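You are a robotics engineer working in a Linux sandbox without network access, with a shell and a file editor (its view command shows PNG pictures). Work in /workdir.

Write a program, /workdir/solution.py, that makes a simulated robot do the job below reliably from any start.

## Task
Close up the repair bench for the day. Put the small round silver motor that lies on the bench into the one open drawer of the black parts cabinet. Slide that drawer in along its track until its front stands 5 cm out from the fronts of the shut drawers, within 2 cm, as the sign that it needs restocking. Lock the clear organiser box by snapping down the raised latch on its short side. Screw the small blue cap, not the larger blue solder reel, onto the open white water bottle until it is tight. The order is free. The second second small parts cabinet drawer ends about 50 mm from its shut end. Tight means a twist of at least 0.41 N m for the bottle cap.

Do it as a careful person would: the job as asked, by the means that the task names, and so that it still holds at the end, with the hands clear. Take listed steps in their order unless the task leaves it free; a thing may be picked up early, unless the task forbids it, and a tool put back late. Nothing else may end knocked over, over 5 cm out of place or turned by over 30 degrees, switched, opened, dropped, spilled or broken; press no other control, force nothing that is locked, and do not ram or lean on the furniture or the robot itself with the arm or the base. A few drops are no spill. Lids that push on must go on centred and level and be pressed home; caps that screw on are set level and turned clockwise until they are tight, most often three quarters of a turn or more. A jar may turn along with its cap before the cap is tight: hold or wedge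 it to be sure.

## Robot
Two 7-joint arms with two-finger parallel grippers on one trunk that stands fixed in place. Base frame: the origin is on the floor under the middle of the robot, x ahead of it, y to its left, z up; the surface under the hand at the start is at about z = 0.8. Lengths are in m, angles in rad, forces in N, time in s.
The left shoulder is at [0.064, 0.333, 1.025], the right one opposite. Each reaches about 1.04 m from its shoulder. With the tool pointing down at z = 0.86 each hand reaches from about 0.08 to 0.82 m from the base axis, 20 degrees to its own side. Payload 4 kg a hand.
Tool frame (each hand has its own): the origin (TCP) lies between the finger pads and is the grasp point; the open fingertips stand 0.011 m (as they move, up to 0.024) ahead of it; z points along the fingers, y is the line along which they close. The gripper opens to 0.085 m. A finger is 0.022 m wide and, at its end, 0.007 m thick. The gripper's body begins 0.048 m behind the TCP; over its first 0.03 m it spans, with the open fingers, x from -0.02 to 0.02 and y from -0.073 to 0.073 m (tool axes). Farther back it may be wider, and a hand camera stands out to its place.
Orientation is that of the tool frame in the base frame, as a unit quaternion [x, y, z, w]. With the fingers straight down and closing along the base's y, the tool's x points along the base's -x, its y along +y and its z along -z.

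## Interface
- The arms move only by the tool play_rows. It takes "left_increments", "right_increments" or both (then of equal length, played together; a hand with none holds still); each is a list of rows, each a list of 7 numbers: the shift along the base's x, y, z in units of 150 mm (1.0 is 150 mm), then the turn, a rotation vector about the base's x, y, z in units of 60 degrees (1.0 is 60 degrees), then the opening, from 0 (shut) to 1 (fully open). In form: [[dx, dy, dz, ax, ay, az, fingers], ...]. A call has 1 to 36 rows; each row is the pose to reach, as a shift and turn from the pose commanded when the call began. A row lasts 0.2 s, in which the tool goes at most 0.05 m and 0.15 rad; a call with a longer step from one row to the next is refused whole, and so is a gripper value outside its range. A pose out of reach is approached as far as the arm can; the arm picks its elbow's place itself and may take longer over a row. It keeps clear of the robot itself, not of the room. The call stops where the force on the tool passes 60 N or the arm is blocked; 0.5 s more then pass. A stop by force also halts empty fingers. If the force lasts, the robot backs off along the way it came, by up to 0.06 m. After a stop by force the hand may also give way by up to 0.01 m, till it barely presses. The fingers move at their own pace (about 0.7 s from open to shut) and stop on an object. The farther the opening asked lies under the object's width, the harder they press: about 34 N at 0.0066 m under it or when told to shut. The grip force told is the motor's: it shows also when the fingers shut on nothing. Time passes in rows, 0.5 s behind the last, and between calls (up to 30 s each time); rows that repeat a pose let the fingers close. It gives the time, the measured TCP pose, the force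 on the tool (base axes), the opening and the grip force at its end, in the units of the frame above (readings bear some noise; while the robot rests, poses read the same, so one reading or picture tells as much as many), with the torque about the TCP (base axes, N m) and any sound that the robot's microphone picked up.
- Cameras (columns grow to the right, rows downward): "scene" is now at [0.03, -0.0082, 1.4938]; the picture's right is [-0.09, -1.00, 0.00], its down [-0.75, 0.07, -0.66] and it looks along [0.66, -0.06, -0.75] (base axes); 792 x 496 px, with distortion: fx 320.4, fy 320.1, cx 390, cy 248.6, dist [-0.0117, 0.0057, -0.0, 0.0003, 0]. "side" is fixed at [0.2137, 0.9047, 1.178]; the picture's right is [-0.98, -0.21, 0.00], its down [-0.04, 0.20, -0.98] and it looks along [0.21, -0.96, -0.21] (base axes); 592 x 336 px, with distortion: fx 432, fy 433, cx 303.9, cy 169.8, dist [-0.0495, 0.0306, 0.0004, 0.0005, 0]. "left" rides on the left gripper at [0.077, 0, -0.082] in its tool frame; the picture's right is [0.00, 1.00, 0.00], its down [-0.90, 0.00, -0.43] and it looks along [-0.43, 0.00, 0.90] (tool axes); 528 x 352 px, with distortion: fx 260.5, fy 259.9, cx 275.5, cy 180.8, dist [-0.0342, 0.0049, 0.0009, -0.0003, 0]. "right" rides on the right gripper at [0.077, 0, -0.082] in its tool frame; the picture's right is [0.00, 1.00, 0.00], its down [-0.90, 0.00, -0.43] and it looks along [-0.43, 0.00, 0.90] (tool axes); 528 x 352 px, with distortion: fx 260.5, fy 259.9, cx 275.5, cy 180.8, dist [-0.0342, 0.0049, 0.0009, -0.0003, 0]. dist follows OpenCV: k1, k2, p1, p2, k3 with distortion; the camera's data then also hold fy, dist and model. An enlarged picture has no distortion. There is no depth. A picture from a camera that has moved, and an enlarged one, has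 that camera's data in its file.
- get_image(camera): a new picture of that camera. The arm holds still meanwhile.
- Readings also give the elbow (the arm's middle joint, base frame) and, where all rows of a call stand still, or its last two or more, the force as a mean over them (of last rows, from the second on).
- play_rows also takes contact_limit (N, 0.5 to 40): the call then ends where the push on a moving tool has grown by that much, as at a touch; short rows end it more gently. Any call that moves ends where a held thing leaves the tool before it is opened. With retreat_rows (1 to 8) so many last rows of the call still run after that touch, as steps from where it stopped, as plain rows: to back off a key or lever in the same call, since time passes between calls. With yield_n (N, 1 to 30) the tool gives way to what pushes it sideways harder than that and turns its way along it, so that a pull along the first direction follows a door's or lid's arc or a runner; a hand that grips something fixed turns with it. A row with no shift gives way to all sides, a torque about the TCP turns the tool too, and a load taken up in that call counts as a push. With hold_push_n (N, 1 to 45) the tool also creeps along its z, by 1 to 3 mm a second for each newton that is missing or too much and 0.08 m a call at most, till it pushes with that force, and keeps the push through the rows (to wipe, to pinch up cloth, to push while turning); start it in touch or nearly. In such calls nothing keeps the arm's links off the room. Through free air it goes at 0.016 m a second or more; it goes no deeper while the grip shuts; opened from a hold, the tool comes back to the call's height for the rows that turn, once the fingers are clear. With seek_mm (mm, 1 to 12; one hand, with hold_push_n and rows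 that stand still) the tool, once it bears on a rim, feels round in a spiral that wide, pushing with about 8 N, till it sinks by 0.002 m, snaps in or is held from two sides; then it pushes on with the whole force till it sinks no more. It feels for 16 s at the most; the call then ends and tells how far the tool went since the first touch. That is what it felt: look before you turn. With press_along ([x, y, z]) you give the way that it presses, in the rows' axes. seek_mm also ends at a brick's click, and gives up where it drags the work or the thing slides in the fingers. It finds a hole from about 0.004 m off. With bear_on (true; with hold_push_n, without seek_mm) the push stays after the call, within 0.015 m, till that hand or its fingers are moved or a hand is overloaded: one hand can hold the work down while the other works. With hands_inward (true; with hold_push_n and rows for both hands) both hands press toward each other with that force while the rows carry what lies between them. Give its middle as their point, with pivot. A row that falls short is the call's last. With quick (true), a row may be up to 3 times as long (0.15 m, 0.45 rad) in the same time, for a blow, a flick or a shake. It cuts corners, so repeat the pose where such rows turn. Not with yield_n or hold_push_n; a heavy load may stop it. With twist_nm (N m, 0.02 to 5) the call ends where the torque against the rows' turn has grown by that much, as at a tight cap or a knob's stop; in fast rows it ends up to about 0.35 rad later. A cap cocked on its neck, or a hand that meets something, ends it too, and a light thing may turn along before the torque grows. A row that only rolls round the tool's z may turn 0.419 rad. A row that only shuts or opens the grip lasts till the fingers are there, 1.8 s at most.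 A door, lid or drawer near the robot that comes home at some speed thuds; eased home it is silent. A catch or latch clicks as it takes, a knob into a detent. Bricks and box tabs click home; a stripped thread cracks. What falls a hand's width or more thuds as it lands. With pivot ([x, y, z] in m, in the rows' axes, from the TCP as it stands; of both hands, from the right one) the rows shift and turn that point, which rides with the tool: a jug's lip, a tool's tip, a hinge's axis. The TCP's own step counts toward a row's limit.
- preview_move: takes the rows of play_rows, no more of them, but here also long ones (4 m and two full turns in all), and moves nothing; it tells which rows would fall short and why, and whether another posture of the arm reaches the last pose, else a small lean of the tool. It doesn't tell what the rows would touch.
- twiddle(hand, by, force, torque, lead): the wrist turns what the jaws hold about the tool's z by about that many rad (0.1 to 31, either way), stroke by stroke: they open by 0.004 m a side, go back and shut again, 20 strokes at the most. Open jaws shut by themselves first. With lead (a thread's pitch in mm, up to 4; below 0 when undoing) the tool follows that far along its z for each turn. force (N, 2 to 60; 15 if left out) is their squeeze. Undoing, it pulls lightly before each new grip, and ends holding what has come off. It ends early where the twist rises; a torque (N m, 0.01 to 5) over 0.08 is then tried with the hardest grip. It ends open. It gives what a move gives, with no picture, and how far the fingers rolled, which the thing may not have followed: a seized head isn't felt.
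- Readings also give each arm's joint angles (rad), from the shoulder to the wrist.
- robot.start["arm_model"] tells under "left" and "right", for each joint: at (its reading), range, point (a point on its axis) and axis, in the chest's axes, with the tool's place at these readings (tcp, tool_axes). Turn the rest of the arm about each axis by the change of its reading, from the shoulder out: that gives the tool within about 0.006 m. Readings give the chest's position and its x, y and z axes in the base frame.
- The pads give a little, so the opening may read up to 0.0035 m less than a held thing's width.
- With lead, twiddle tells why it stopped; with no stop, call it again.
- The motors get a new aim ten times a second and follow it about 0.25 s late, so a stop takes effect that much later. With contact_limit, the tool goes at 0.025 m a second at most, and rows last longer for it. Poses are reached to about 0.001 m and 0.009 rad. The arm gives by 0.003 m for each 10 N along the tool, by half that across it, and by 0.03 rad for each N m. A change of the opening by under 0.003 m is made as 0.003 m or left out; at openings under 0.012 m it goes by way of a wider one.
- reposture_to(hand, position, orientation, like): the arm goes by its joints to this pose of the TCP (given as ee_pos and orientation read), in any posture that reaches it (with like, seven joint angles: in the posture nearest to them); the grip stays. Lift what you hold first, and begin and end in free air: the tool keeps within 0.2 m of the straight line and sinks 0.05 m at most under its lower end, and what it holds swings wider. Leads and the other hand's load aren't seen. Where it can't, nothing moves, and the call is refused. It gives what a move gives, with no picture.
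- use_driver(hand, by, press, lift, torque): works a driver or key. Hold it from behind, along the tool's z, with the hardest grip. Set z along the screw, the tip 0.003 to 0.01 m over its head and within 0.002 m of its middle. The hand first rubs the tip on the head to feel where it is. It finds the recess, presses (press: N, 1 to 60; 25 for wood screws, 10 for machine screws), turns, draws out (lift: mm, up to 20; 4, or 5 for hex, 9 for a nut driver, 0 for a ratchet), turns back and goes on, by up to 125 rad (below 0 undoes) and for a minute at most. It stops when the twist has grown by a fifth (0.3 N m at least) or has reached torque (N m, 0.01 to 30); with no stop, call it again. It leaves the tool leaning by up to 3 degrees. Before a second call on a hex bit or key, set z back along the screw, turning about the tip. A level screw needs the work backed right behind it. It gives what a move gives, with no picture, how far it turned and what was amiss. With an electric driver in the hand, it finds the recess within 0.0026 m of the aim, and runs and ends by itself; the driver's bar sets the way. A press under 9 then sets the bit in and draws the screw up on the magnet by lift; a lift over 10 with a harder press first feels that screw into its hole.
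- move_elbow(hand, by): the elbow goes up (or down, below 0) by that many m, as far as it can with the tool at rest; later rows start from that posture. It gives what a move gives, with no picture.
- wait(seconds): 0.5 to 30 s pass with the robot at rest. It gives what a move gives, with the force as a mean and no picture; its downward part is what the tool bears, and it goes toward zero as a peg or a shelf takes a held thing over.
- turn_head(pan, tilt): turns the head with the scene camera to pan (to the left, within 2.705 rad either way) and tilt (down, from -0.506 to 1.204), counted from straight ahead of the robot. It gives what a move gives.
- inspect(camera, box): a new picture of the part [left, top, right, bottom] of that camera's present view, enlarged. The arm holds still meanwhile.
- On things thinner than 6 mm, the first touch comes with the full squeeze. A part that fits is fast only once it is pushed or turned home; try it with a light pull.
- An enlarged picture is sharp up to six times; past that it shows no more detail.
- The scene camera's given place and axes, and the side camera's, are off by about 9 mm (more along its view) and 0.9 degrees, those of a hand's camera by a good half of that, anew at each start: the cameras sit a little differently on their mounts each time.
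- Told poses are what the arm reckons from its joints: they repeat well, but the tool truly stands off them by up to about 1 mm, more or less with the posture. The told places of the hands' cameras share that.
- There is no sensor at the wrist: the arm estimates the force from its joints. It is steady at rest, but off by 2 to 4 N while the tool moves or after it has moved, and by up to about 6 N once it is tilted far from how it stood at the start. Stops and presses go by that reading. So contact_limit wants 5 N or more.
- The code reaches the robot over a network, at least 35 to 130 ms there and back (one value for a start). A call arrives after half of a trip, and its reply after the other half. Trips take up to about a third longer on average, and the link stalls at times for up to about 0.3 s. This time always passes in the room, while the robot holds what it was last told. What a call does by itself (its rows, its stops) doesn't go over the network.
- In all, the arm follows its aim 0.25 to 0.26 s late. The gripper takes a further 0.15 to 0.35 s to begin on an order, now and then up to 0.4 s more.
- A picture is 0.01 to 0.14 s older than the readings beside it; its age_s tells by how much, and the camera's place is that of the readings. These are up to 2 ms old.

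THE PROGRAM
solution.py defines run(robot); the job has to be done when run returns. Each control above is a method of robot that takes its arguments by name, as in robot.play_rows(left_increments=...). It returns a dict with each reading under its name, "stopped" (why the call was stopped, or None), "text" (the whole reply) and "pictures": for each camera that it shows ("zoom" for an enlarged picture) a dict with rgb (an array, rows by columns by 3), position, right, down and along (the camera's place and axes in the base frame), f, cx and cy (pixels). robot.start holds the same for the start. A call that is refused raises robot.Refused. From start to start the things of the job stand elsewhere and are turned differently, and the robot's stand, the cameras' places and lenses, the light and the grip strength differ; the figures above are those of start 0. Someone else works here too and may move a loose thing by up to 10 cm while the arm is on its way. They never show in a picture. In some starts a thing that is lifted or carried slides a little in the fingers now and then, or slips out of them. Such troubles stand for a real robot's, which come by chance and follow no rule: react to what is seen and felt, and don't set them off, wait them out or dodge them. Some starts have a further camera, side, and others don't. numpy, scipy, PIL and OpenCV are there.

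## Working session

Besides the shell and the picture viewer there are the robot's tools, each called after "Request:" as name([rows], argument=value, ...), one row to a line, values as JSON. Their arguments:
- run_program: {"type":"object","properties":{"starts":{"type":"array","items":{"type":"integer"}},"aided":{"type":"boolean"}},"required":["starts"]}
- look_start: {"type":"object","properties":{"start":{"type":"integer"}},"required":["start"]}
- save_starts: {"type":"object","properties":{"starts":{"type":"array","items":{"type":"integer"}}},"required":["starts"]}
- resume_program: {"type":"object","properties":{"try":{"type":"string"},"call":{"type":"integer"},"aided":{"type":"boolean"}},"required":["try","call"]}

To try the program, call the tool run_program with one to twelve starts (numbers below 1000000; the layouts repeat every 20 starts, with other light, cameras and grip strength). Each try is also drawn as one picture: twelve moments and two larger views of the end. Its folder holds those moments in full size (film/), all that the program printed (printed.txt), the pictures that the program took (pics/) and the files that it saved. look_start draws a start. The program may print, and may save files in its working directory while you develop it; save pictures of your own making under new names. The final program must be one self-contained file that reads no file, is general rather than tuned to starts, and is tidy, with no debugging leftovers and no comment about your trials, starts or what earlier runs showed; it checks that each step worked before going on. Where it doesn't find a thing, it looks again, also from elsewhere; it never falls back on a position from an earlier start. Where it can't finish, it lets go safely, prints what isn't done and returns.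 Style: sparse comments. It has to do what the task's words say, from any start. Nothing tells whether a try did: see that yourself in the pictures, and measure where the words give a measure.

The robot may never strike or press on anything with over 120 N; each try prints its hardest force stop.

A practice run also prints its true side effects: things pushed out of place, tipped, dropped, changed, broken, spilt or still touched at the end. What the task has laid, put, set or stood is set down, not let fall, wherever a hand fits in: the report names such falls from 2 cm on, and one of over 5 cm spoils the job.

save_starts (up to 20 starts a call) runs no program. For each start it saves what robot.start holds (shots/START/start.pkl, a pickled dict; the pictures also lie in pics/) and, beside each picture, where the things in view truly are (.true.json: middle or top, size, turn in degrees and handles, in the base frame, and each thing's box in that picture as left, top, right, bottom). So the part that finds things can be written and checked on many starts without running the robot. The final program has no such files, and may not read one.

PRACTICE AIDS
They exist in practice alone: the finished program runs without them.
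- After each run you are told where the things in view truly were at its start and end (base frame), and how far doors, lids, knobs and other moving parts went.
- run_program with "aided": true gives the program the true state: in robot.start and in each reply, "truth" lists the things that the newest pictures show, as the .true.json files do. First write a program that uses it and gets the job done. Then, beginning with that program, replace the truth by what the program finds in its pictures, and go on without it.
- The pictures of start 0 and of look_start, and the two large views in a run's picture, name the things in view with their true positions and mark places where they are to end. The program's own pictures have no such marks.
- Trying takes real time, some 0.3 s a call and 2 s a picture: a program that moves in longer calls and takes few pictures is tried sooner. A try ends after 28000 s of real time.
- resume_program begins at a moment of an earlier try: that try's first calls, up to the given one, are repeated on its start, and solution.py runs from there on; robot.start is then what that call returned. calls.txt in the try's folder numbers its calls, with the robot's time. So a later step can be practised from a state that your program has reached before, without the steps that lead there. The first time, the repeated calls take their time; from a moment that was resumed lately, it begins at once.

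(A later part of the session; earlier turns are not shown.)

```bash
cd /workdir/dev; cat build.sh; cat p1.py; cat wrap.py
```

```text
#!/bin/bash
cd /workdir/dev; cat p1.py p2.py p3.py p4.py > main.py
if [ "$1" = clean ]; then cp main.py ../solution.py; else cat main.py wrap.py $@ > ../solution.py; fi
python -m py_compile ../solution.py && wc -l main.py
"""Closes up the repair bench: locks the box, stores the motor, sets the drawer and caps the bottle."""
import collections
import itertools

import cv2
import numpy as np
from scipy.optimize import least_squares
from scipy.spatial.transform import Rotation as Rot

UP = np.array([0.0, 0.0, 1.0])
OPEN = 0.085
CAMERA_AT, CAMERA_ALONG = np.array([0.077, 0, -0.082]), np.array([-0.43, 0, 0.903])
FREE_AIR = 0.34  # over the bench; a hand travels at this height or above
HOVER = 0.09  # over a thing, for the last look at it

# Sizes of the things; heights count from the bench.
MOTOR_R = 0.010
CAP_R, CAP_H = 0.0167, 0.016
BOTTLE_R, SHOULDER_Z, RING_R, RING_Z, RIM_Z, CAPPED_Z = 0.043, 0.168, 0.017, 0.210, 0.228, 0.232
LID_L, LID_W, LID_Z = 0.118, 0.076, 0.046  # half length and half width
LABEL_W, FLOOR_UNDER_LABEL, PULL_UNDER_LABEL, PULL_OUT = 0.064, 0.046, 0.014, 0.008

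DRAWER_OUT = 0.05
TWIST = 0.6  # N m, with a margin over the 0.41 that counts as tight

Found = collections.namedtuple("Found", "score at yaw")
Drawer = collections.namedtuple("Drawer", "label inward out")
Thing = collections.namedtuple("Thing", "name see level step enough")


class Trouble(Exception):
    """A step did not go as it should."""


# ---------------------------------------------------------------- geometry

def heading(angle):
    return np.array([np.cos(angle), np.sin(angle), 0.0])


def bearing(v):
    return np.arctan2(v[1], v[0])


def apart(a, b):
    return np.hypot(a[0] - b[0], a[1] - b[1])


def at_height(p, z):
    return np.array([p[0], p[1], z])


def floats(values):
    return [float(v) for v in values]


def groups(items, near):
    result = []
    for item in items:
        group = next((g for g in result if near(g[0], item)), None)
        if group is None:
            result.append([item])
        else:
            group.append(item)
    return result


def attitude(yaw, lean=0.0, toward=None):
    """Fingers down with the camera on the side `yaw`, then leant to point `toward` a bearing."""
    axis = np.cross(heading(yaw if toward is None else toward), UP)
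    return Rot.from_rotvec(lean * axis) * Rot.from_rotvec(yaw * UP) * Rot.from_quat([1, 0, 0, 0])


def tip_reach(width):
    """How far the fingertips stand ahead of the TCP at this opening."""
    return np.sqrt(0.0575 ** 2 - (width / 2 - 0.0057) ** 2) - 0.0332


def hand_balls(p, R, width):
    """The hand and wrist as balls: their middles and radii."""
    tip, half = tip_reach(width), width / 2
    balls = [(0.08, 0, -0.094, 0.024), (-0.036, 0, -0.098, 0.024), (0, 0, -0.09, 0.039), (0, 0, -0.125, 0.041)]
    balls += [(0, 0, -z, 0.046) for z in (0.16, 0.2, 0.24)] + [(0, 0, -z, 0.06) for z in (0.27, 0.31)]
    for s in (-1, 1):
        balls += [(0, s * (half + 0.004), tip - 0.012, 0.012), (0, s * (half + 0.018), tip - 0.048, 0.018),
                  (0, s * 0.054, -0.064, 0.019), (0.062, s * 0.028, -0.147, 0.024)]
    balls = np.array(balls)
    return p + R.apply(balls[:, :3]), balls[:, 3]


def camera_pose(target, R, distance):
    """The tool's pose that has `target` in the middle of its camera's picture."""
    return target - R.apply(CAMERA_ALONG * distance + CAMERA_AT), R


# ---------------------------------------------------------------- cameras

class View:
    """A picture with its camera's data, corrected by the error of the camera's mount."""

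    def __init__(self, data, mount):
        self.rgb = np.ascontiguousarray(data["rgb"])
        self.size = np.array(self.rgb.shape[1::-1])
        self.K = np.array([[data["f"], 0, data["cx"]], [0, data.get("fy", data["f"]), data["cy"]], [0, 0, 1]])
        self.dist = np.array(data.get("dist", np.zeros(5)), float)
        axes = Rot.from_matrix(np.array([data["right"], data["down"], data["along"]]).T)
        self.pos = data["position"] + axes.apply(mount[:3])
        self.R = (axes * Rot.from_rotvec(mount[3:])).as_matrix()

    def project(self, points):
        d = (points - self.pos) @ self.R
        xy = d[..., :2] / np.maximum(d[..., 2:], 1e-3)
        r2 = np.minimum((xy ** 2).sum(-1, keepdims=True), 3)
        k1, k2, p1, p2 = self.dist[:4]
        xy = xy * (1 + k1 * r2 + k2 * r2 ** 2 + 2 * (xy @ [p2, p1])[..., None]) + r2 * [p2, p1]
        return xy * np.diag(self.K)[:2] + self.K[:2, 2]

    def rays(self, pixels):
        xy = cv2.undistortPoints(np.asarray(pixels, float).reshape(-1, 1, 2), self.K, self.dist)[:, 0]
        d = np.c_[xy, np.ones(len(xy))] @ self.R.T
        return d / np.linalg.norm(d, axis=1, keepdims=True)

    def on_level(self, pixels, z):
        d = self.rays(pixels)
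        return self.pos + d * (z - self.pos[2]) / d[:, 2:]


def meet(pa, da, pb, db):
    """Where pairs of rays come nearest, and by what angle they miss each other."""
    n = np.cross(da, db)
    nn = np.maximum((n * n).sum(-1), 1e-9)
    s = (np.cross(pb - pa, db) * n).sum(-1) / nn
    t = (np.cross(pb - pa, da) * n).sum(-1) / nn
    miss = (n @ (pb - pa)) / np.sqrt(nn) / np.hypot(s, t)
    return (pa + da * s[..., None] + pb + db * t[..., None]) / 2, np.where((s > 0.05) & (t > 0.05), miss, 1.0)


def calibrate(pictures):
    """The mount's error and the bench's height, from pictures that one hand took in several poses."""
    sift = cv2.SIFT_create(2500, contrastThreshold=0.008)
    found = [sift.detectAndCompute(cv2.cvtColor(p["rgb"], cv2.COLOR_RGB2GRAY), None) for p in pictures]
    pixels = [cv2.KeyPoint_convert(keys) - 0.25 for keys, _ in found]  # SIFT's doubling shifts them
    pairs = []
    for i, j in itertools.combinations(range(len(pictures)), 2):
        matches = cv2.BFMatcher().knnMatch(found[i][1], found[j][1], k=2)
        good = np.array([(a.queryIdx, a.trainIdx) for a, b in matches if a.distance < 0.75 * b.distance])
        if len(good) >= 8:
            pairs.append((i, j, pixels[i][good[:, 0]], pixels[j][good[:, 1]]))
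    if len(pairs) < 3:
        raise Trouble("a hand's camera saw too little to be calibrated")

    def cross(mount):
        v = [View(p, mount) for p in pictures]
        met = [meet(v[i].pos, v[i].rays(a), v[j].pos, v[j].rays(b)) for i, j, a, b in pairs]
        return np.hstack([m[0][:, 2] for m in met]), np.hstack([m[1] for m in met])

    def gaps(x):
        v = [View(p, x[:6]) for p in pictures]
        return np.vstack([v[i].on_level(a, x[6]) - v[j].on_level(b, x[6]) for i, j, a, b in pairs])[:, :2]

    mount = np.zeros(6)
    for scale in (0.008, 0.002):
        mount = least_squares(lambda m: np.r_[cross(m)[1] / scale, m / 0.02], mount, loss="cauchy", x_scale=0.005).x
    heights, miss = cross(mount)
    heights = heights[np.abs(miss) < 0.003]
    x = np.r_[mount, max(heights, key=lambda z: np.sum(np.abs(heights - z) < 0.0015))]
    for limit in (0.003, 0.0015):
        flat = np.linalg.norm(gaps(x), axis=1) < limit
        x = least_squares(lambda x: gaps(x)[flat].ravel() / 0.0003, x, loss="cauchy", x_scale=0.005).x
    return x[:6], x[6]




# ======== development logging
import traceback as _tb
np.set_printoptions(precision=4, suppress=True, linewidth=200)
_T = {}
def _note(r):
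    for t in r.get("truth") or []: _T[t["name"]] = t
    return r
_call = Rig.call
_n = [0]
def _lcall(self, name, **kw):
    r = _call(self, name, **kw); _n[0] += 1
    h = kw.get("hand") or ("right" if "right_increments" in kw else "left")
    opts = {k: v for k, v in kw.items() if k in ("contact_limit", "hold_push_n", "twist_nm", "seek_mm")}
    if opts or r["stopped"] or r.get("heard") or name == "wait" or globals().get("VERBOSE"):
        print(f"   t={r['time']:.0f} {name[:5]} {h[0]} {opts} p={np.array(r[h+'_ee_pos'])} w={r[h+'_gripper_width']} F={r[h+'_wrist_force']} Tz={r[h+'_wrist_torque'][2]} q7={r[h+'_joint angles'][6]}", r.get("heard") or "", (r["stopped"] or "")[:90])
    return r
Rig.call = _lcall
def _wrap(owner, name, show):
    f = owner[name] if isinstance(owner, dict) else getattr(owner, name)
    def g(*a, **k):
        r = f(*a, **k); s = show(r, a, k)
        if s: print("  ", name, s)
        return r
    g.__name__ = name
    owner.__setitem__(name, g) if isinstance(owner, dict) else setattr(owner, name, g)
_G = globals()
_match = Plan.match
_last = [None]
def _lmatch(self, *a, **k):
    _last[0] = _match(self, *a, **k); return _last[0]
Plan.match = _lmatch
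_wrap(Rig, "spot", lambda r, a, k: f"{a[1].name} {_last[0].score:.2f} {_last[0].at} yaw {_last[0].yaw:.2f}" + ("" if r else " NO"))
_wrap(_G, "see_latch", lambda r, a, k: f"{_last[0].score:.2f} {_last[0].at}")
_wrap(_G, "fit_circle", lambda r, a, k: f"{r[0]} r={r[1]:.4f} guess {a[1]}")
_wrap(_G, "see_cabinet", lambda r, a, k: f"{r}")
_wrap(_G, "see_drawer", lambda r, a, k: f"{r}")
_wrap(_G, "calibrate", lambda r, a, k: f"{r[0]} {r[1]:.4f}")
_wrap(Rig, "roomiest", lambda r, a, k: f"{r[0]} z {r[1].apply(UP)} x {r[1].apply([1,0,0])} gap {a[0].clearance(*r, a[3]):.3f}")
_attempt = attempt
def attempt(rig, step, tries):
    def logged(rig):
        print("STEP", step.__name__, "t=%.0f" % rig.last["time"])
        try: return step(rig)
        except Trouble as t:
            print("TROUBLE", t, [f"{f.name}:{f.lineno}" for f in _tb.extract_tb(t.__traceback__)][1:]); raise
    logged.__name__ = step.__name__
    return _attempt(rig, logged, tries)
```

```bash
cd /workdir/dev; cat p2.py
```

```text
# ---------------------------------------------------------------- seeing

def ramp(values, low, high):
    return np.clip((values - low) / (high - low), 0, 1).astype(np.float32)


def blueness(rgb):
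    return ramp(np.log((rgb[..., 2] + 10.0) / (rgb[..., 0] + 10.0)), 0.12, 0.42)


def thin_lines(image):
    return cv2.morphologyEx(image.astype(np.float32), cv2.MORPH_TOPHAT, np.ones((5, 5)))


def block(near, far, half):
    return lambda u, v: (near <= u) & (u <= far) & (np.abs(v) <= half)


def ring(inner, outer, at=0.0):
    return lambda u, v: (inner <= np.hypot(u - at, v)) & (np.hypot(u - at, v) <= outer)


def without(shape, hole):
    return lambda u, v: shape(u, v) & ~hole(u, v)


class Plan:
    """Views laid out on one level as seen from above, with cues that hardly depend on the light."""

    def __init__(self, views, middle, half, step, skip=()):
        lines = [np.arange(-h, h, step) for h in np.broadcast_to(half, 2)]
        self.step, self.grid = step, np.stack(np.meshgrid(*lines, [0.0]), -1)[:, :, 0] + middle
        rgb = np.zeros(self.grid.shape, np.uint8)
        for view in views:
            cv2.remap(view.rgb, view.project(self.grid).astype(np.float32), None, cv2.INTER_LINEAR, rgb, cv2.BORDER_TRANSPARENT)
        self.allowed = seen = rgb.any(axis=2)
        if not seen.any():
            raise Trouble("a place to look at was out of the camera's view")
        for place in skip:
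            self.allowed = self.allowed & (self.distances(place) > 0.04)
        log = np.log(rgb + np.float32(10))
        light, warmth = log.mean(axis=2), log[..., 0] - log[..., 2]
        self.light = light - np.median(light[seen])
        self.warmth = np.where(seen, warmth - np.percentile(warmth[seen], 60), 0)
        self.blue = blueness(rgb) * (rgb[..., 2] > rgb[..., 1])
        self.grey = ramp(self.warmth, -0.04, -0.14) * ramp(self.warmth, -0.5, -0.35)
        self.brass = ramp(self.warmth, 0.05, 0.3)
        self.bare = ramp(np.abs(self.warmth), 0.12, 0.07) * ramp(self.light, -1.0, -0.7)

    def distances(self, place):
        return np.linalg.norm((self.grid - place)[..., :2], axis=2)

    def match(self, parts, reach, yaws=(0.0,)):
        """Where the cues, each averaged over its part of a shape, have the largest weighted product."""
        n = int(reach / self.step)
        x, y = np.meshgrid(*[np.arange(-n, n + 1) * self.step] * 2)
        best = Found(-1, None, None)
        for yaw in yaws:
            score = self.allowed[n:-n, n:-n]
            for cue, part, weight in parts:
                mask = part(x * np.cos(yaw) + y * np.sin(yaw), y * np.cos(yaw) - x * np.sin(yaw)).astype(np.float32)
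                score = score * np.abs(cv2.matchTemplate(cue, mask / mask.sum(), cv2.TM_CCORR)) ** weight
            if score.max() > best.score:
                best = Found(score.max(), self.grid[n:, n:][np.unravel_index(score.argmax(), score.shape)], yaw)
        return best


def see_motor(plan):
    """A grey can with a brass weight before it; the yaw points to the weight."""
    parts = [(plan.grey, block(-0.007, 0.007, 0.009), 1), (plan.brass, block(0.0125, 0.0175, 0.0065), 0.5),
             (plan.bare, ring(0.017, 0.022, 0.004), 3)]
    return plan.match(parts, 0.027, np.arange(0, 2 * np.pi, min(0.2, 150 * plan.step)))


def see_cap(plan):
    """A blue disc that is smaller than the solder reel."""
    return plan.match([(plan.blue, ring(0, CAP_R), 1), (1 - plan.blue, ring(0.022, 0.026), 2)], 0.027)


def see_neck(plan):
    """The open bottle: a thin blue collar on a white shoulder, round a darker mouth."""
    collar = ramp(thin_lines(-plan.warmth), 0.05, 0.2)
    plain = (1 - plan.blue) * (1 - collar)
    white = ramp(plan.light, 0, 0.25) * plain
    halves = [lambda u, v, a=a: ring(0.015, 0.0175)(u, v) & (u * np.cos(a) + v * np.sin(a) > 0.004)
              for a in np.arange(4) * np.pi / 2]
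    parts = [(plain, ring(0, 0.012), 3), (1 - white, ring(0, 0.015), 0.3), (plain, ring(0.02, 0.03), 3), (white, ring(0.02, 0.038), 1)]
    return plan.match(parts + [(collar, half, 0.25) for half in halves], 0.039)


def see_lid(plan):
    """The clear box: a grey rectangle with a bright outline."""
    def lid(margin):
        return block(-LID_L - margin, LID_L + margin, LID_W + margin)

    lines = ramp(thin_lines(plan.light), 0.04, 0.15)
    parts = [(lines, without(lid(0.002), lid(-0.002)), 1), (plan.grey, lid(0), 1), (plan.bare, without(lid(0.02), lid(0.008)), 1)]
    return plan.match(parts, 0.17, np.arange(0, np.pi, 0.025))


def see_latch(views, hinge, yaw):
    """The raised latch: a pale flap with bare bench round it. Its place is that of its hinge."""
    plan = Plan(views, hinge, 0.06, 0.0005)
    pale, flap = ramp(plan.warmth, -0.03, -0.08), block(0.002, 0.022, 0.018)
    parts = [(pale, flap, 1), (1 - pale, block(0.0235, 0.029, 0.018), 1), (1 - pale, without(block(0.008, 0.022, 0.025), flap), 1)]
    found = plan.match(parts, 0.04, [yaw])
    return found if found.score > 0.6 else None


MOTOR = Thing("motor", see_motor, MOTOR_R, 0.0013, 0.35)
CAP = Thing("cap", see_cap, CAP_H / 2, 0.0013, 0.8)
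NECK = Thing("bottle's neck", see_neck, RING_Z, 0.0012, 0.125)
CAPPED = Thing("capped bottle", see_cap, CAPPED_Z - CAP_H / 2, 0.0013, 0.4)
BOX = Thing("organiser box", see_lid, LID_Z, 0.002, 0.2)


def fit_circle(views, guess, side):
    """A level circle through the far (side 1) or near (-1) edge of the blue patch at `guess`.

    Gives its middle and radius; several views also give its height."""
    edges = []
    for view in views:
        mask = (cv2.GaussianBlur(blueness(view.rgb), None, 0.8) > 0.5).astype(np.uint8)
        contours = [c[:, 0] for c in cv2.findContours(mask, cv2.RETR_EXTERNAL, cv2.CHAIN_APPROX_NONE)[0] if len(c) > 40]
        contours = [c for c in contours if apart(view.on_level(c, guess[2]).mean(axis=0), guess) < RING_R]
        if not contours:
            raise Trouble("a blue edge was not where it had been seen")
        points = np.vstack(contours)
        hull = cv2.convexHull(points)
        edges.append(points[[cv2.pointPolygonTest(hull, floats(p), True) < 1.5 for p in points]])

    def offsets(x):
        z = x[3] if len(views) > 1 else guess[2]
        return np.vstack([view.on_level(edge, z)[:, :2] - x[:2] for view, edge in zip(views, edges)])

    away = np.vstack([np.tile(side * heading(bearing(guess - view.pos))[:2], (len(edge), 1)) for view, edge in zip(views, edges)])
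    x = np.array([guess[0], guess[1], CAP_R, guess[2]])
    for scale in (0.001, 0.0002):
        used = (offsets(x) * away).sum(axis=1) > -0.002
        if used.sum() < 20:
            raise Trouble("too little of a blue edge was in sight")
        fit = least_squares(lambda x: np.linalg.norm(offsets(x)[used], axis=1) - x[2], x, loss="cauchy", f_scale=scale, x_scale=0.001)
        x = fit.x
    if np.median(np.abs(fit.fun)) > 0.0004 or abs(x[2] - CAP_R) > 0.002:
        raise Trouble("a blue edge is not the circle it should be")
    return x[[0, 1, 3]], x[2]


def see_labels(view):
    """Rays to the middles of pale, wide patches with writing on them, and how far off their width puts them."""
    grey, found = cv2.cvtColor(view.rgb, cv2.COLOR_RGB2GRAY), []
    for level in range(240, 80, -5):
        mask = (grey > level).astype(np.uint8)
        for contour in cv2.findContours(mask, cv2.RETR_CCOMP, cv2.CHAIN_APPROX_SIMPLE)[0]:
            short, long = sorted(cv2.minAreaRect(contour)[1])
            if 25 < long and 3.2 * short < long < 9 * short and cv2.contourArea(contour) > 0.72 * long * short:
                inside = cv2.fillConvexPoly(np.zeros_like(mask), cv2.convexHull(contour), 1) > 0
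                if 0.45 < mask[inside].mean() < 0.95:
                    pixels = np.argwhere(inside)[:, ::-1]
                    found.append((*pixels.mean(axis=0), np.sqrt(12 * np.linalg.eigvalsh(np.cov(pixels.T))[1])))
    labels = []
    for group in groups(found, lambda a, b: apart(a, b) < 5):
        if len(group) > 2:
            u, v, width = np.median(group, axis=0)
            ray = view.rays([u, v])[0]
            labels.append((ray, LABEL_W * view.K[0, 0] / width / (ray @ view.R[:, 2])))
    return labels


def see_cabinet(views):
    """Roughly where the labels crowd, or None."""
    points = [view.pos + ray * far for view in views for ray, far in see_labels(view)]
    crowds = [[q for q in points if np.linalg.norm(q - p) < 0.2] for p in points]
    crowd = max(crowds, key=len, default=[])
    return np.median(crowd, axis=0) if len(crowd) >= 4 else None


def see_drawer(views):
    """The drawer whose label stands out from the plane of the other labels, or None."""
    seen, points = [(view.pos, ray, far) for view in views for ray, far in see_labels(view)], []
    for (pa, a, far_a), (pb, b, far_b) in itertools.combinations(seen, 2):
        if np.linalg.norm(pa - pb) > 0.05:
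            point, miss = meet(pa, a, pb, b)
            sizes = np.linalg.norm([point - pa, point - pb], axis=1) / [far_a, far_b]
            if abs(miss) < 0.006 and np.all(np.abs(sizes - 1) < 0.18):
                points.append(point)
    labels = np.array([np.median(g, axis=0) for g in groups(points, lambda a, b: np.linalg.norm(a - b) < 0.015) if len(g) > 1])
    planes = [labels[np.abs((labels - a) @ heading(bearing(b - a) + np.pi / 2)) < 0.006]
              for a, b in itertools.combinations(labels, 2) if apart(a, b) > 0.15]
    shut = max(planes, key=len, default=[])
    if len(shut) < 4:
        return None
    middle = shut.mean(axis=0)
    inward = np.r_[np.linalg.svd((shut - middle)[:, :2])[2][1], 0]
    inward *= np.sign(inward @ (middle - views[0].pos))
    out = (middle - labels) @ inward
    return Drawer(labels[out.argmax()], inward, out.max()) if out.max() > 0.015 else None
```

```bash
cd /workdir/dev; cat p3.py
```

```text
# ---------------------------------------------------------------- moving

class Arm:
    def __init__(self, rig, name):
        self.rig, self.name, self.side = rig, name, 1 if name == "left" else -1
        model, chest = rig.last["arm_model"][name], np.array(rig.last["chest position"])
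        self.at, self.range = np.array(model["at"]), np.array(model["range"])
        self.points, self.axes = np.array(model["point"]) + chest, np.array(model["axis"])
        self.tcp, self.tool = np.array(model["tcp"]) + chest, np.array(model["tool_axes"]).T
        self.shoulder = self.points[1]
        self.opening = OPEN
        self.taken_at = None  # the pose in which the hand took what it carries

    def read(self, what):
        return self.rig.last[f"{self.name}_{what}"]

    @property
    def p(self):
        return np.array(self.read("ee_pos"))

    @property
    def R(self):
        return Rot.from_quat(self.read("orientation"))

    @property
    def width(self):
        return self.read("gripper_width")

    def outward(self, p):
        return bearing(p - self.shoulder)

    def forward(self, q):
        R, t, points, axes = np.eye(3), np.zeros(3), [], []
        turns = Rot.from_rotvec(self.axes * (q - self.at)[:, None]).as_matrix()
        for turn, point, axis in zip(turns, self.points, self.axes):
            points.append(R @ point + t)
            axes.append(R @ axis)
            t, R = t + R @ (point - turn @ point), R @ turn
        return R @ self.tcp + t, R @ self.tool, np.array(points), np.array(axes)

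    def posture(self, p, R):
        """Joint angles with the elbow up for this pose, and how far they keep from their limits."""
        q = np.array([-self.side * self.outward(p - R.apply([0, 0, 0.31])), 0.5, 0, 1.4, 0, 1.2, 0])
        free = [0, 1, 3, 4, 5, 6]
        for _ in range(60):
            tcp, tool, points, axes = self.forward(q)
            error = np.r_[p - tcp, 0.3 * (R * Rot.from_matrix(tool).inv()).as_rotvec()]
            if np.linalg.norm(error) < 1e-3:
                if q[5] < 0:
                    q[4:] = q[4] + np.pi, -q[5], q[6] + np.pi
                q = (q + np.pi) % (2 * np.pi) - np.pi
                return q, min(*(q - self.range[:, 0]), *(self.range[:, 1] - q), q[3] - 0.2)
            J = np.c_[np.cross(axes, tcp - points), 0.3 * axes].T[:, free]
            step = np.linalg.solve(J.T @ J + 1e-4 * np.eye(6), J.T @ error)
            q[free] += step * min(1, 0.4 / np.abs(step).max())
        return q, -1

    def ease(self, p, R):
        """The least room in the joints on the way down to this pose."""
        return min(self.posture(p, R)[1], self.posture(self.rig.above(p), R)[1])

    def play(self, steps, **options):
        """Steps are (shift, turn) from the present pose."""
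        rows = [floats([*shift / 0.15, *turn / (np.pi / 3), min(1, self.opening / OPEN)]) for shift, turn in steps]
        return self.rig.call("play_rows", **{f"{self.name}_increments": rows}, **options)

    def grip(self, opening):
        self.opening = opening
        self.play([(np.zeros(3), np.zeros(3))] * 3)

    def slide(self, p, R=None, speed=0.2, **options):
        """A straight move that may be stopped; gives the reply."""
        R = self.R if R is None else R
        while True:
            shift, turn = p - self.p, (R * self.R.inv()).as_rotvec()
            n = int(max(np.linalg.norm(shift) / (0.2 * speed), np.linalg.norm(turn) / 0.14)) + 1
            steps = [(shift * i / n, turn * i / n) for i in range(1, min(n, 35) + 1)]
            reply = self.play(steps + steps[-1:], **options)
            if n <= 35 or reply["stopped"] or np.linalg.norm(p - self.p) > np.linalg.norm(shift):
                return reply

    def move(self, p, R=None, **options):
        """A straight move that has to arrive."""
        self.slide(p, R, **options)
        if np.linalg.norm(p - self.p) > 0.004:
            raise Trouble(f"the {self.name} hand was stopped on its way")

    def roll(self, angle, **options):
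        """Turns clockwise as seen from above, by 3.6 rad at most."""
        n = int(abs(angle) / 0.1) + 1
        return self.play([(np.zeros(3), -UP * angle * i / n) for i in range(1, min(n, 36) + 1)], **options)

    def rise(self):
        if self.p[2] < self.rig.above(self.p)[2] - 0.02:
            self.move(self.rig.above(self.p))

    def travel(self, p, R):
        """To a pose by way of the free air above the bench."""
        high = self.rig.above(p)
        q, room = self.posture(high, R)
        if room < 0.05:
            raise Trouble(f"a place is out of the {self.name} arm's reach")
        self.rise()
        if np.linalg.norm(high - self.p) > 0.003 or (R * self.R.inv()).magnitude() > 0.02:
            self.rig.call("reposture_to", hand=self.name, position=floats(high), orientation=floats(R.as_quat()), like=floats(q))
        self.move(p, R)

    def park(self):
        self.travel(np.array([0.36, 0.58 * self.side, self.rig.bench + FREE_AIR]), attitude(0.7 * self.side))

    def take(self, p, R, width):
        """Goes down to `p`, grips a thing of about this width and lifts it a little."""
        self.move(p, R, contact_limit=10)
        self.grip(0)
        self.taken_at = self.p, self.R
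        self.move(p + 0.02 * UP, R, speed=0.05)
        self.check_load(width)

    def check_load(self, width):
        if abs(self.width - width) > 0.004:
            raise Trouble(f"the {self.name} hand does not hold what it should")

    def release(self, margin=0.016):
        self.grip(self.width + margin)
        self.taken_at = None

    def set_down(self, p, R):
        """Lowers the load from just over `p` until it stands, and lets go."""
        self.move(p + 0.02 * UP, R)
        self.slide(p - 0.0005 * UP, R, contact_limit=6)
        self.release()

    def let_go(self):
        """Puts back what the hand carries, and leaves it open in free air."""
        if self.taken_at is not None and self.width > 0.004:
            p, R = self.taken_at
            if apart(p, self.p) > 0.01:
                self.travel(p + 0.02 * UP, R)
            self.set_down(p, R)
        elif self.opening == 0 and self.width > 0.004:
            self.release()
        self.taken_at = None
        self.rise()
        if self.opening < OPEN:
            self.grip(OPEN)


class Rig:
    """The robot, and what it has seen of the bench."""

    def __init__(self, robot):
        self.robot, self.last = robot, robot.start
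        self.left, self.right = Arm(self, "left"), Arm(self, "right")
        self.mounts = {camera: np.zeros(6) for camera in ("left", "right", "scene")}
        self.bench = 0.8
        self.overview = self.bottle = self.drawer = None

    def call(self, name, **arguments):
        try:
            self.last = getattr(self.robot, name)(**arguments)
        except self.robot.Refused as refusal:
            raise Trouble(f"a move was refused: {refusal}") from refusal
        return self.last

    def above(self, p):
        return at_height(p, max(p[2], self.bench + FREE_AIR))

    def picture(self, camera):
        return self.robot.get_image(camera=camera)["pictures"][camera]

    def enlarged(self, camera, corner, span):
        box = [int(v) for v in (*corner, *(corner + span))]
        return View(self.robot.inspect(camera=camera, box=box)["pictures"]["zoom"], self.mounts[camera])

    def look(self, arm, at, half):
        """The hand camera's whole picture, and an enlargement that reaches `half` to each side of `at`."""
        whole = View(self.picture(arm.name), self.mounts[arm.name])
        share = 2 * half * whole.K[0, 0] / np.linalg.norm(at - whole.pos) / whole.size[1]
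        span = whole.size * np.clip(share, 1 / 6, 0.9)
        return [whole, self.enlarged(arm.name, np.clip(whole.project(at) - span / 2, 0, whole.size - span), span)]

    def scan(self, camera, n):
        """The whole picture and its n by n enlarged parts."""
        whole = View(self.picture(camera), self.mounts[camera])
        span = whole.size * 1.1 / n
        corners = itertools.product(*[np.linspace(0, room, n) for room in whole.size - span])
        return [whole] + [self.enlarged(camera, np.array(corner), span) for corner in corners]

    def overhead(self, arm, p):
        """Looks down on a place from high up, as steeply as the arm allows."""
        lean = np.clip(1.5 * (apart(p, arm.shoulder) - 0.1), 0, 0.44)
        arm.travel(*camera_pose(at_height(p, self.bench + 0.05), attitude(arm.outward(p), lean), 0.45))

    def surveys(self, arm):
        """Views of the bench: the head's last ones, new ones, and then the hand's from several places."""
        if self.overview is not None:
            yield self.overview
        self.left.park()
        self.right.park()
        self.call("turn_head", pan=0.0, tilt=0.85)
        self.overview = self.scan("scene", 3)
        yield self.overview
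        for x, y in ((0.4, 0.0), (0.35, 0.3), (0.55, 0.25), (0.55, -0.05), (0.35, -0.2)):
            self.overhead(arm, np.array([x, y * arm.side, 0]))
            yield self.scan(arm.name, 2)

    def spot(self, thing, views, near, half, step=None, skip=(), strictness=1.0):
        found = thing.see(Plan(views, at_height(near, self.bench + thing.level), half, step or thing.step, skip))
        return found if found.score > strictness * thing.enough else None

    def locate(self, arm, thing, half=0.15):
        """Finds a thing and confirms it from above; gives the find and the views of it."""
        wrong = []
        for survey in self.surveys(arm):
            for _ in range(2):
                guess = self.spot(thing, survey, (0.5, 0), (0.42, 0.75), skip=wrong, strictness=0.6)
                if guess is None:
                    break
                try:
                    self.overhead(arm, guess.at)
                except Trouble:
                    wrong.append(guess.at)
                    continue
                views = self.look(arm, guess.at, min(half, 0.17))
                self.note_bottle(views, guess.at)
                found = self.spot(thing, views, guess.at, half)
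                if found is not None:
                    return found, views
                wrong.append(guess.at)
        raise Trouble(f"the {thing.name} was not found")

    def note_bottle(self, views, near):
        found = self.spot(NECK, views, near, 0.25)
        if found is not None:
            self.bottle = found.at

    def clearance(self, p, R, width):
        """The gap between the hand and the bottle."""
        if self.bottle is None:
            return np.inf
        middles, radii = hand_balls(p, R, width)
        lows = middles[:, 2] - radii / 2 - self.bench
        bottle = np.interp(lows, [SHOULDER_Z, RING_Z, RIM_Z + 0.02, RIM_Z + 0.1], [BOTTLE_R, RING_R, RING_R, -0.1])
        return np.min(np.linalg.norm((middles - self.bottle)[:, :2], axis=1) - radii - bottle)

    def roomiest(self, arm, poses, width):
        """The first of the poses that is in reach and well clear of the bottle, or else the clearest."""
        gaps = [min(self.clearance(p, R, width), 0.012) for p, R in poses]
        for i in np.argsort(np.negative(gaps), kind="stable"):
            if gaps[i] > 0.003 and arm.ease(*poses[i]) > 0.15:
                return poses[i]
        raise Trouble(f"there is no room for the {arm.name} hand")

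    def grasp_pose(self, middle, R, width):
        """The pose that has `middle` between the pads and the fingertips just off the bench."""
        tips = R.apply([(x, y * (w / 2 + 0.007), tip_reach(w)) for x in (-0.011, 0.011) for y in (-1, 1) for w in (width, width + 0.016)])
        along = R.apply(UP)
        return middle + along * (self.bench + 0.003 - tips[:, 2].min() - middle[2]) / along[2], R

    def grasp_poses(self, middle, yaws, width):
        """Upright grasps, then those that lean away from the bottle."""
        toward = 0 if self.bottle is None else bearing(self.bottle - middle)
        return [self.grasp_pose(middle, attitude(yaw, lean, toward), width) for lean in (0, 0.12, 0.24, 0.36) for yaw in yaws]
```

```bash
cd /workdir/dev; cat p4.py; cat data.py; cat mont.py
```

```text
# ---------------------------------------------------------------- the steps

def get_ready(rig):
    """Calibrates both hand cameras and finds the bottle, which the hands have to keep clear of."""
    heights = []
    for arm, other in ((rig.left, rig.right), (rig.right, rig.left)):
        other.park()
        pictures = [rig.robot.start["pictures"][arm.name]]
        for x, y, yaw, lean, toward in ((0.55, 0.15, -2.1, 0, 0), (0.6, 0.05, -1.0, 0.5, 0), (0.6, 0.1, 0.1, 0.65, -0.7),
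                                        (0.55, 0.2, 1.2, 0.4, 0.6), (0.62, 0.1, 0.2, 0.9, 0.1)):
            R = attitude(yaw * arm.side, lean, toward * arm.side)
            distance = (FREE_AIR + R.apply(CAMERA_AT)[2]) / -R.apply(CAMERA_ALONG)[2]
            arm.travel(*camera_pose(np.array([x, y * arm.side, rig.bench]), R, distance))
            pictures.append(rig.picture(arm.name))
        rig.mounts[arm.name], height = calibrate(pictures)
        heights.append(height)
    rig.bench = np.mean(heights)
    rig.bottle = rig.locate(rig.left, NECK)[0].at


def lock_box(rig):
    arm = rig.left
    rig.right.park()
    lid, views = rig.locate(arm, BOX, 0.29)
    ends = [see_latch(views, lid.at + heading(yaw) * (LID_L + 0.003), yaw) for yaw in (lid.yaw, lid.yaw + np.pi)]
    latch = max(filter(None, ends), key=lambda end: end.score, default=None)
    if latch is None:
        raise Trouble("no raised latch is in sight")
    hover = 0.07 * UP
    over_flap = 0.023 * heading(latch.yaw)
    attitudes = [attitude(latch.yaw + np.pi + turn) for turn in (0, 0.3, -0.3, 0.6, -0.6)]
    p, R = rig.roomiest(arm, [(latch.at + over_flap, R) for R in attitudes], 0)
    arm.grip(0)
    arm.travel(p + hover, R)
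    for press in range(4):
        latch = see_latch(rig.look(arm, latch.at, 0.06), latch.at, latch.yaw)
        if latch is None:
            break
        p = latch.at + over_flap - 0.001 * press * heading(latch.yaw)
        arm.move(p + 0.04 * UP, R)
        reply = arm.slide(p - 0.003 * press * UP, R, contact_limit=15)
        arm.move(p + hover, R)
        if "click" in str(reply.get("heard")):
            break
    rig.overhead(arm, lid.at)
    arm.grip(OPEN)
    views = rig.look(arm, lid.at, 0.17)
    if apart(rig.spot(BOX, views, lid.at, 0.29) .at, lid.at) > 0.01 or see_latch(views, p - over_flap, bearing(over_flap)):
        raise Trouble("the latch is not seen to be down")


def find_drawer(rig):
    """Measures the open drawer from three places before the cabinet."""
    arm = rig.right
    rig.left.park()

    def measure(target, facing):
        views = []
        for turn, height in ((-0.45, 0.36), (-0.1, 0.34), (0.2, 0.4)):
            arm.travel(at_height(target - 0.28 * heading(facing + turn), rig.bench + height), attitude(facing + 0.6 * turn, 1.05))
            views.append(rig.look(arm, target, 0.15)[1])
        return see_drawer(views)

    drawer = rig.drawer and measure(rig.drawer.label + rig.drawer.inward * rig.drawer.out / 2, bearing(rig.drawer.inward))
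    surveys = rig.surveys(arm)
    while drawer is None:
        survey = next(surveys, None)
        if survey is None:
            raise Trouble("the open drawer was not found")
        cabinet = see_cabinet(survey)
        if cabinet is not None:
            drawer = measure(cabinet, arm.outward(cabinet))
    rig.drawer = drawer
    return drawer


def pick_motor(rig):
    arm, width = rig.right, 2 * MOTOR_R
    motor = rig.locate(arm, MOTOR)[0]
    p, R = rig.roomiest(arm, rig.grasp_poses(motor.at, [motor.yaw, motor.yaw + np.pi], width), width + 0.016)
    arm.travel(p + 0.07 * UP, R)
    near = rig.spot(MOTOR, rig.look(arm, motor.at, 0.04), motor.at, 0.045, step=0.0004)
    if near is None or apart(near.at, motor.at) > 0.012 or np.cos(near.yaw - motor.yaw) < 0.9:
        raise Trouble("the motor is no longer where it was")
    arm.grip(width + 0.016)
    p, R = rig.grasp_pose(near.at, Rot.from_rotvec(np.sin(near.yaw - motor.yaw) * UP) * R, width)
    arm.move(p + 0.03 * UP, R)
    arm.take(p, R, width)
    return arm.taken_at[0][2] - rig.bench


def store_motor(rig):
    arm = rig.right
    drawer = find_drawer(rig)
    R = attitude(bearing(drawer.inward), 0.44)
    place = drawer.label + 0.052 * drawer.inward - FLOOR_UNDER_LABEL * UP
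    grasp_height = pick_motor(rig)
    arm.travel(place + 0.1 * UP, R)
    arm.check_load(2 * MOTOR_R)
    arm.slide(place + (grasp_height + 0.002) * UP, R, contact_limit=6)
    arm.check_load(2 * MOTOR_R)
    arm.release(0.006)
    arm.move(place + 0.1 * UP, R, speed=0.05)
    arm.grip(OPEN)
    rig.look(arm, place, 0.07)
    arm.rise()
    rig.look(arm, place, 0.07)


def set_drawer(rig):
    arm = rig.right
    for _ in range(3):
        drawer = find_drawer(rig)
        excess = drawer.out - DRAWER_OUT
        if excess < 0.008:
            break
        R = attitude(bearing(drawer.inward), 1.2)
        touch = drawer.label - PULL_UNDER_LABEL * UP - PULL_OUT * drawer.inward - R.apply([0, 0, tip_reach(0)])
        before = touch - 0.025 * drawer.inward
        arm.grip(0)
        arm.travel(before, R)
        arm.slide(touch + excess * drawer.inward, R, contact_limit=25)
        arm.move(before, R)
        arm.let_go()
    if abs(drawer.out - DRAWER_OUT) > 0.016:
        raise Trouble(f"the drawer stands {drawer.out * 100:.1f} cm out")


def wound_back(arm, p):
    """Fingers down over `p`, with the wrist at the start of its clockwise range."""
    return attitude(arm.outward(p) + 2.6)


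def centre_on_neck(rig):
    """Measures the neck from opposite sides, which also shows what is left of the camera's error."""
    arm = rig.left
    neck, views = rig.locate(arm, NECK)[0].at, []
    for turn in (np.pi, 0):
        arm.travel(neck + HOVER * UP, Rot.from_rotvec(-turn * UP) * wound_back(arm, neck))
        views.append(rig.look(arm, neck, 0.03)[1])
    neck = fit_circle(views, neck, -1)[0]
    error = neck - fit_circle(views[1:], neck, -1)[0]
    if np.linalg.norm(error) > 0.004 or abs(neck[2] - rig.bench - RING_Z) > 0.008:
        raise Trouble("the bottle moved while it was measured")
    rig.mounts[arm.name][:3] += error @ views[1].R
    rig.bottle = neck


def pick_cap(rig):
    arm, width = rig.left, 2 * CAP_R
    cap = rig.locate(arm, CAP)[0]
    yaws = arm.outward(cap.at) + np.array(sorted(np.arange(-2.4, 2.5, 0.2), key=lambda a: abs(a - 1.0)))
    p, R = rig.roomiest(arm, rig.grasp_poses(cap.at, yaws, width), width + 0.016)
    top = at_height(cap.at, rig.bench + CAP_H)
    arm.travel(p + (HOVER - 0.01) * UP, R)
    top, radius = fit_circle(rig.look(arm, top, 0.03)[1:], top, 1)
    arm.grip(width + 0.016)
    p, R = rig.grasp_pose(top - CAP_H / 2 * UP, R, width)
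    arm.move(p + 0.03 * UP, R)
    arm.take(p, R, width)
    return arm.taken_at[0][2] - rig.bench


def start_cap(rig):
    """Sets the cap on the neck and runs it on a little."""
    arm = rig.left
    rig.right.park()
    centre_on_neck(rig)
    grasp_height = pick_cap(rig)
    R = wound_back(arm, rig.bottle)
    arm.travel(rig.bottle + HOVER * UP, R)
    arm.check_load(2 * CAP_R)
    rig.bottle = fit_circle(rig.look(arm, rig.bottle, 0.03)[1:], rig.bottle, -1)[0]
    held = arm.p - (grasp_height - CAP_H) * UP
    fit_circle(rig.look(arm, held, 0.03)[1:], held, 1)
    on_rim = at_height(rig.bottle, rig.bench + RIM_Z + grasp_height)
    arm.move(on_rim + 0.01 * UP, R, speed=0.1)
    arm.slide(on_rim - 0.011 * UP, R, contact_limit=6)
    arm.roll(2.4, hold_push_n=8)
    arm.check_load(2 * CAP_R)
    if arm.p[2] > on_rim[2] - 0.007:
        raise Trouble("the cap did not go down on the neck")
    rig.bottle = arm.p
    arm.release()
    arm.let_go()


def hold_bottle(rig):
    """Takes the bottle by its shoulder with the level right hand, while the left one watches."""
    arm, watcher = rig.right, rig.left
    hold = at_height(rig.bottle, rig.bench + SHOULDER_Z)
    side = max(arm.outward(hold) + np.arange(0.3, 1.35, 0.1),
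               key=lambda a: min(arm.ease(hold, attitude(a - np.pi, np.pi / 2, a)), 0.5))
    R = attitude(side - np.pi, np.pi / 2, side)
    watcher.travel(hold + 0.15 * heading(side) + 0.22 * UP, attitude(side))
    arm.travel(hold + 0.23 * UP, R)
    capped = rig.spot(CAPPED, rig.look(watcher, hold + 0.06 * UP, 0.08), hold, 0.15)
    if capped is None:
        raise Trouble("the cap is not seen on the bottle")
    top = capped.at + CAP_H / 2 * UP
    rig.bottle = fit_circle(rig.look(watcher, top, 0.04)[1:], top, 1)[0]
    if apart(rig.bottle, hold) > 0.02:
        raise Trouble("the bottle is no longer where it was")
    hold = at_height(rig.bottle, hold[2])
    arm.move(hold + 0.23 * UP, R)
    arm.move(hold + 0.06 * UP, R, speed=0.12)
    arm.slide(hold, R, contact_limit=10)
    arm.grip(0)
    if arm.p[2] > hold[2] + 0.008 or arm.width < 0.07:
        raise Trouble("the right hand did not get hold of the bottle")


def tighten_cap(rig):
    arm = rig.left
    hold_bottle(rig)
    top = at_height(rig.bottle, rig.bench + CAPPED_Z)
    R = wound_back(arm, top)
    arm.travel(top + HOVER * UP, R)
    top = fit_circle(rig.look(arm, top, 0.035)[1:], top, 1)[0]
    arm.grip(2 * CAP_R + 0.016)
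    arm.move(top + 0.03 * UP, R)
    arm.move(top + 0.009 * UP, R, contact_limit=10)
    arm.grip(0)
    arm.check_load(2 * CAP_R)
    slack = rig.call("wait", seconds=0.5)["left_wrist_torque"][2]
    arm.roll(3.5, twist_nm=0.4, hold_push_n=5)
    for _ in range(12):
        if rig.call("wait", seconds=0.5)["left_wrist_torque"][2] - slack > TWIST:
            break
        arm.roll(0.06)
    arm.release()
    rig.call("wait", seconds=0.5)
    arm.let_go()
    arm.park()
    rig.right.let_go()


def attempt(rig, step, tries):
    """Runs a step, afresh after each trouble; gives the last trouble, or None when it is done."""
    for _ in range(tries):
        try:
            step(rig)
            return None
        except Trouble as trouble:
            last = trouble
        for arm in (rig.left, rig.right):
            arm.let_go()
    return last


def run(robot):
    rig = Rig(robot)
    for step in (get_ready, lock_box, store_motor, set_drawer, start_cap, tighten_cap):
        trouble = attempt(rig, step, 2)
        if trouble:
            print(f"Not done: {step.__name__}: {trouble}")
    rig.left.park()
    rig.right.park()
import pickle,glob,sys,numpy as np
sys.path.insert(0,'/workdir/dev')
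from mont import mont
np.set_printoptions(precision=2,suppress=True,linewidth=170)
def runs(pat='013_*'):
    for f in sorted(glob.glob(f'/workdir/runs/{pat}/data.pkl')):
        D=pickle.load(open(f,'rb')); T={}
        for p in D.values():
            for t in p.get('truth') or []: T[t['name']]=t
        yield f.split('/')[-2],D,T
def bgr(p): return (p['rgb'] if isinstance(p,dict) else p)[...,::-1].copy()
import json,cv2,os
def pic(run,num,mount=np.zeros(6)):
    from main import View
    f=[g for g in glob.glob(f'/workdir/runs/{run}/pics/{num:03d}_*.png')][0]
    d=json.load(open(f[:-4]+'.json')); d=d.get('camera_data',d); d['rgb']=cv2.imread(f)[...,::-1]
    for k in ('position','right','down','along'): d[k]=np.array(d[k])
    return View(d,np.array(mount))
import cv2,numpy as np,sys
def mont(files,cols=2,w=None,out='/workdir/pics/v.png',label=False):
    ims=[cv2.imread(f) if isinstance(f,str) else f for f in files]
    w=w or max(i.shape[1] for i in ims)
    ims=[cv2.resize(i,(w,int(i.shape[0]*w/i.shape[1])),interpolation=cv2.INTER_AREA if i.shape[1]>w else cv2.INTER_CUBIC) for i in ims]
    if label:
        for i,f in zip(ims,files): cv2.putText(i,f[-22:-4] if isinstance(f,str) else '',(3,14),0,0.45,(0,0,255),1)
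    h=max(i.shape[0] for i in ims)
    ims=[np.pad(i,((0,h-i.shape[0]),(0,0),(0,0))) for i in ims]
    while len(ims)%cols: ims.append(ims[0]*0)
    cv2.imwrite(out,np.vstack([np.hstack(ims[i:i+cols]) for i in range(0,len(ims),cols)]))
if __name__=='__main__':
    mont(sys.argv[3:],int(sys.argv[1]),int(sys.argv[2]),label=True)
```

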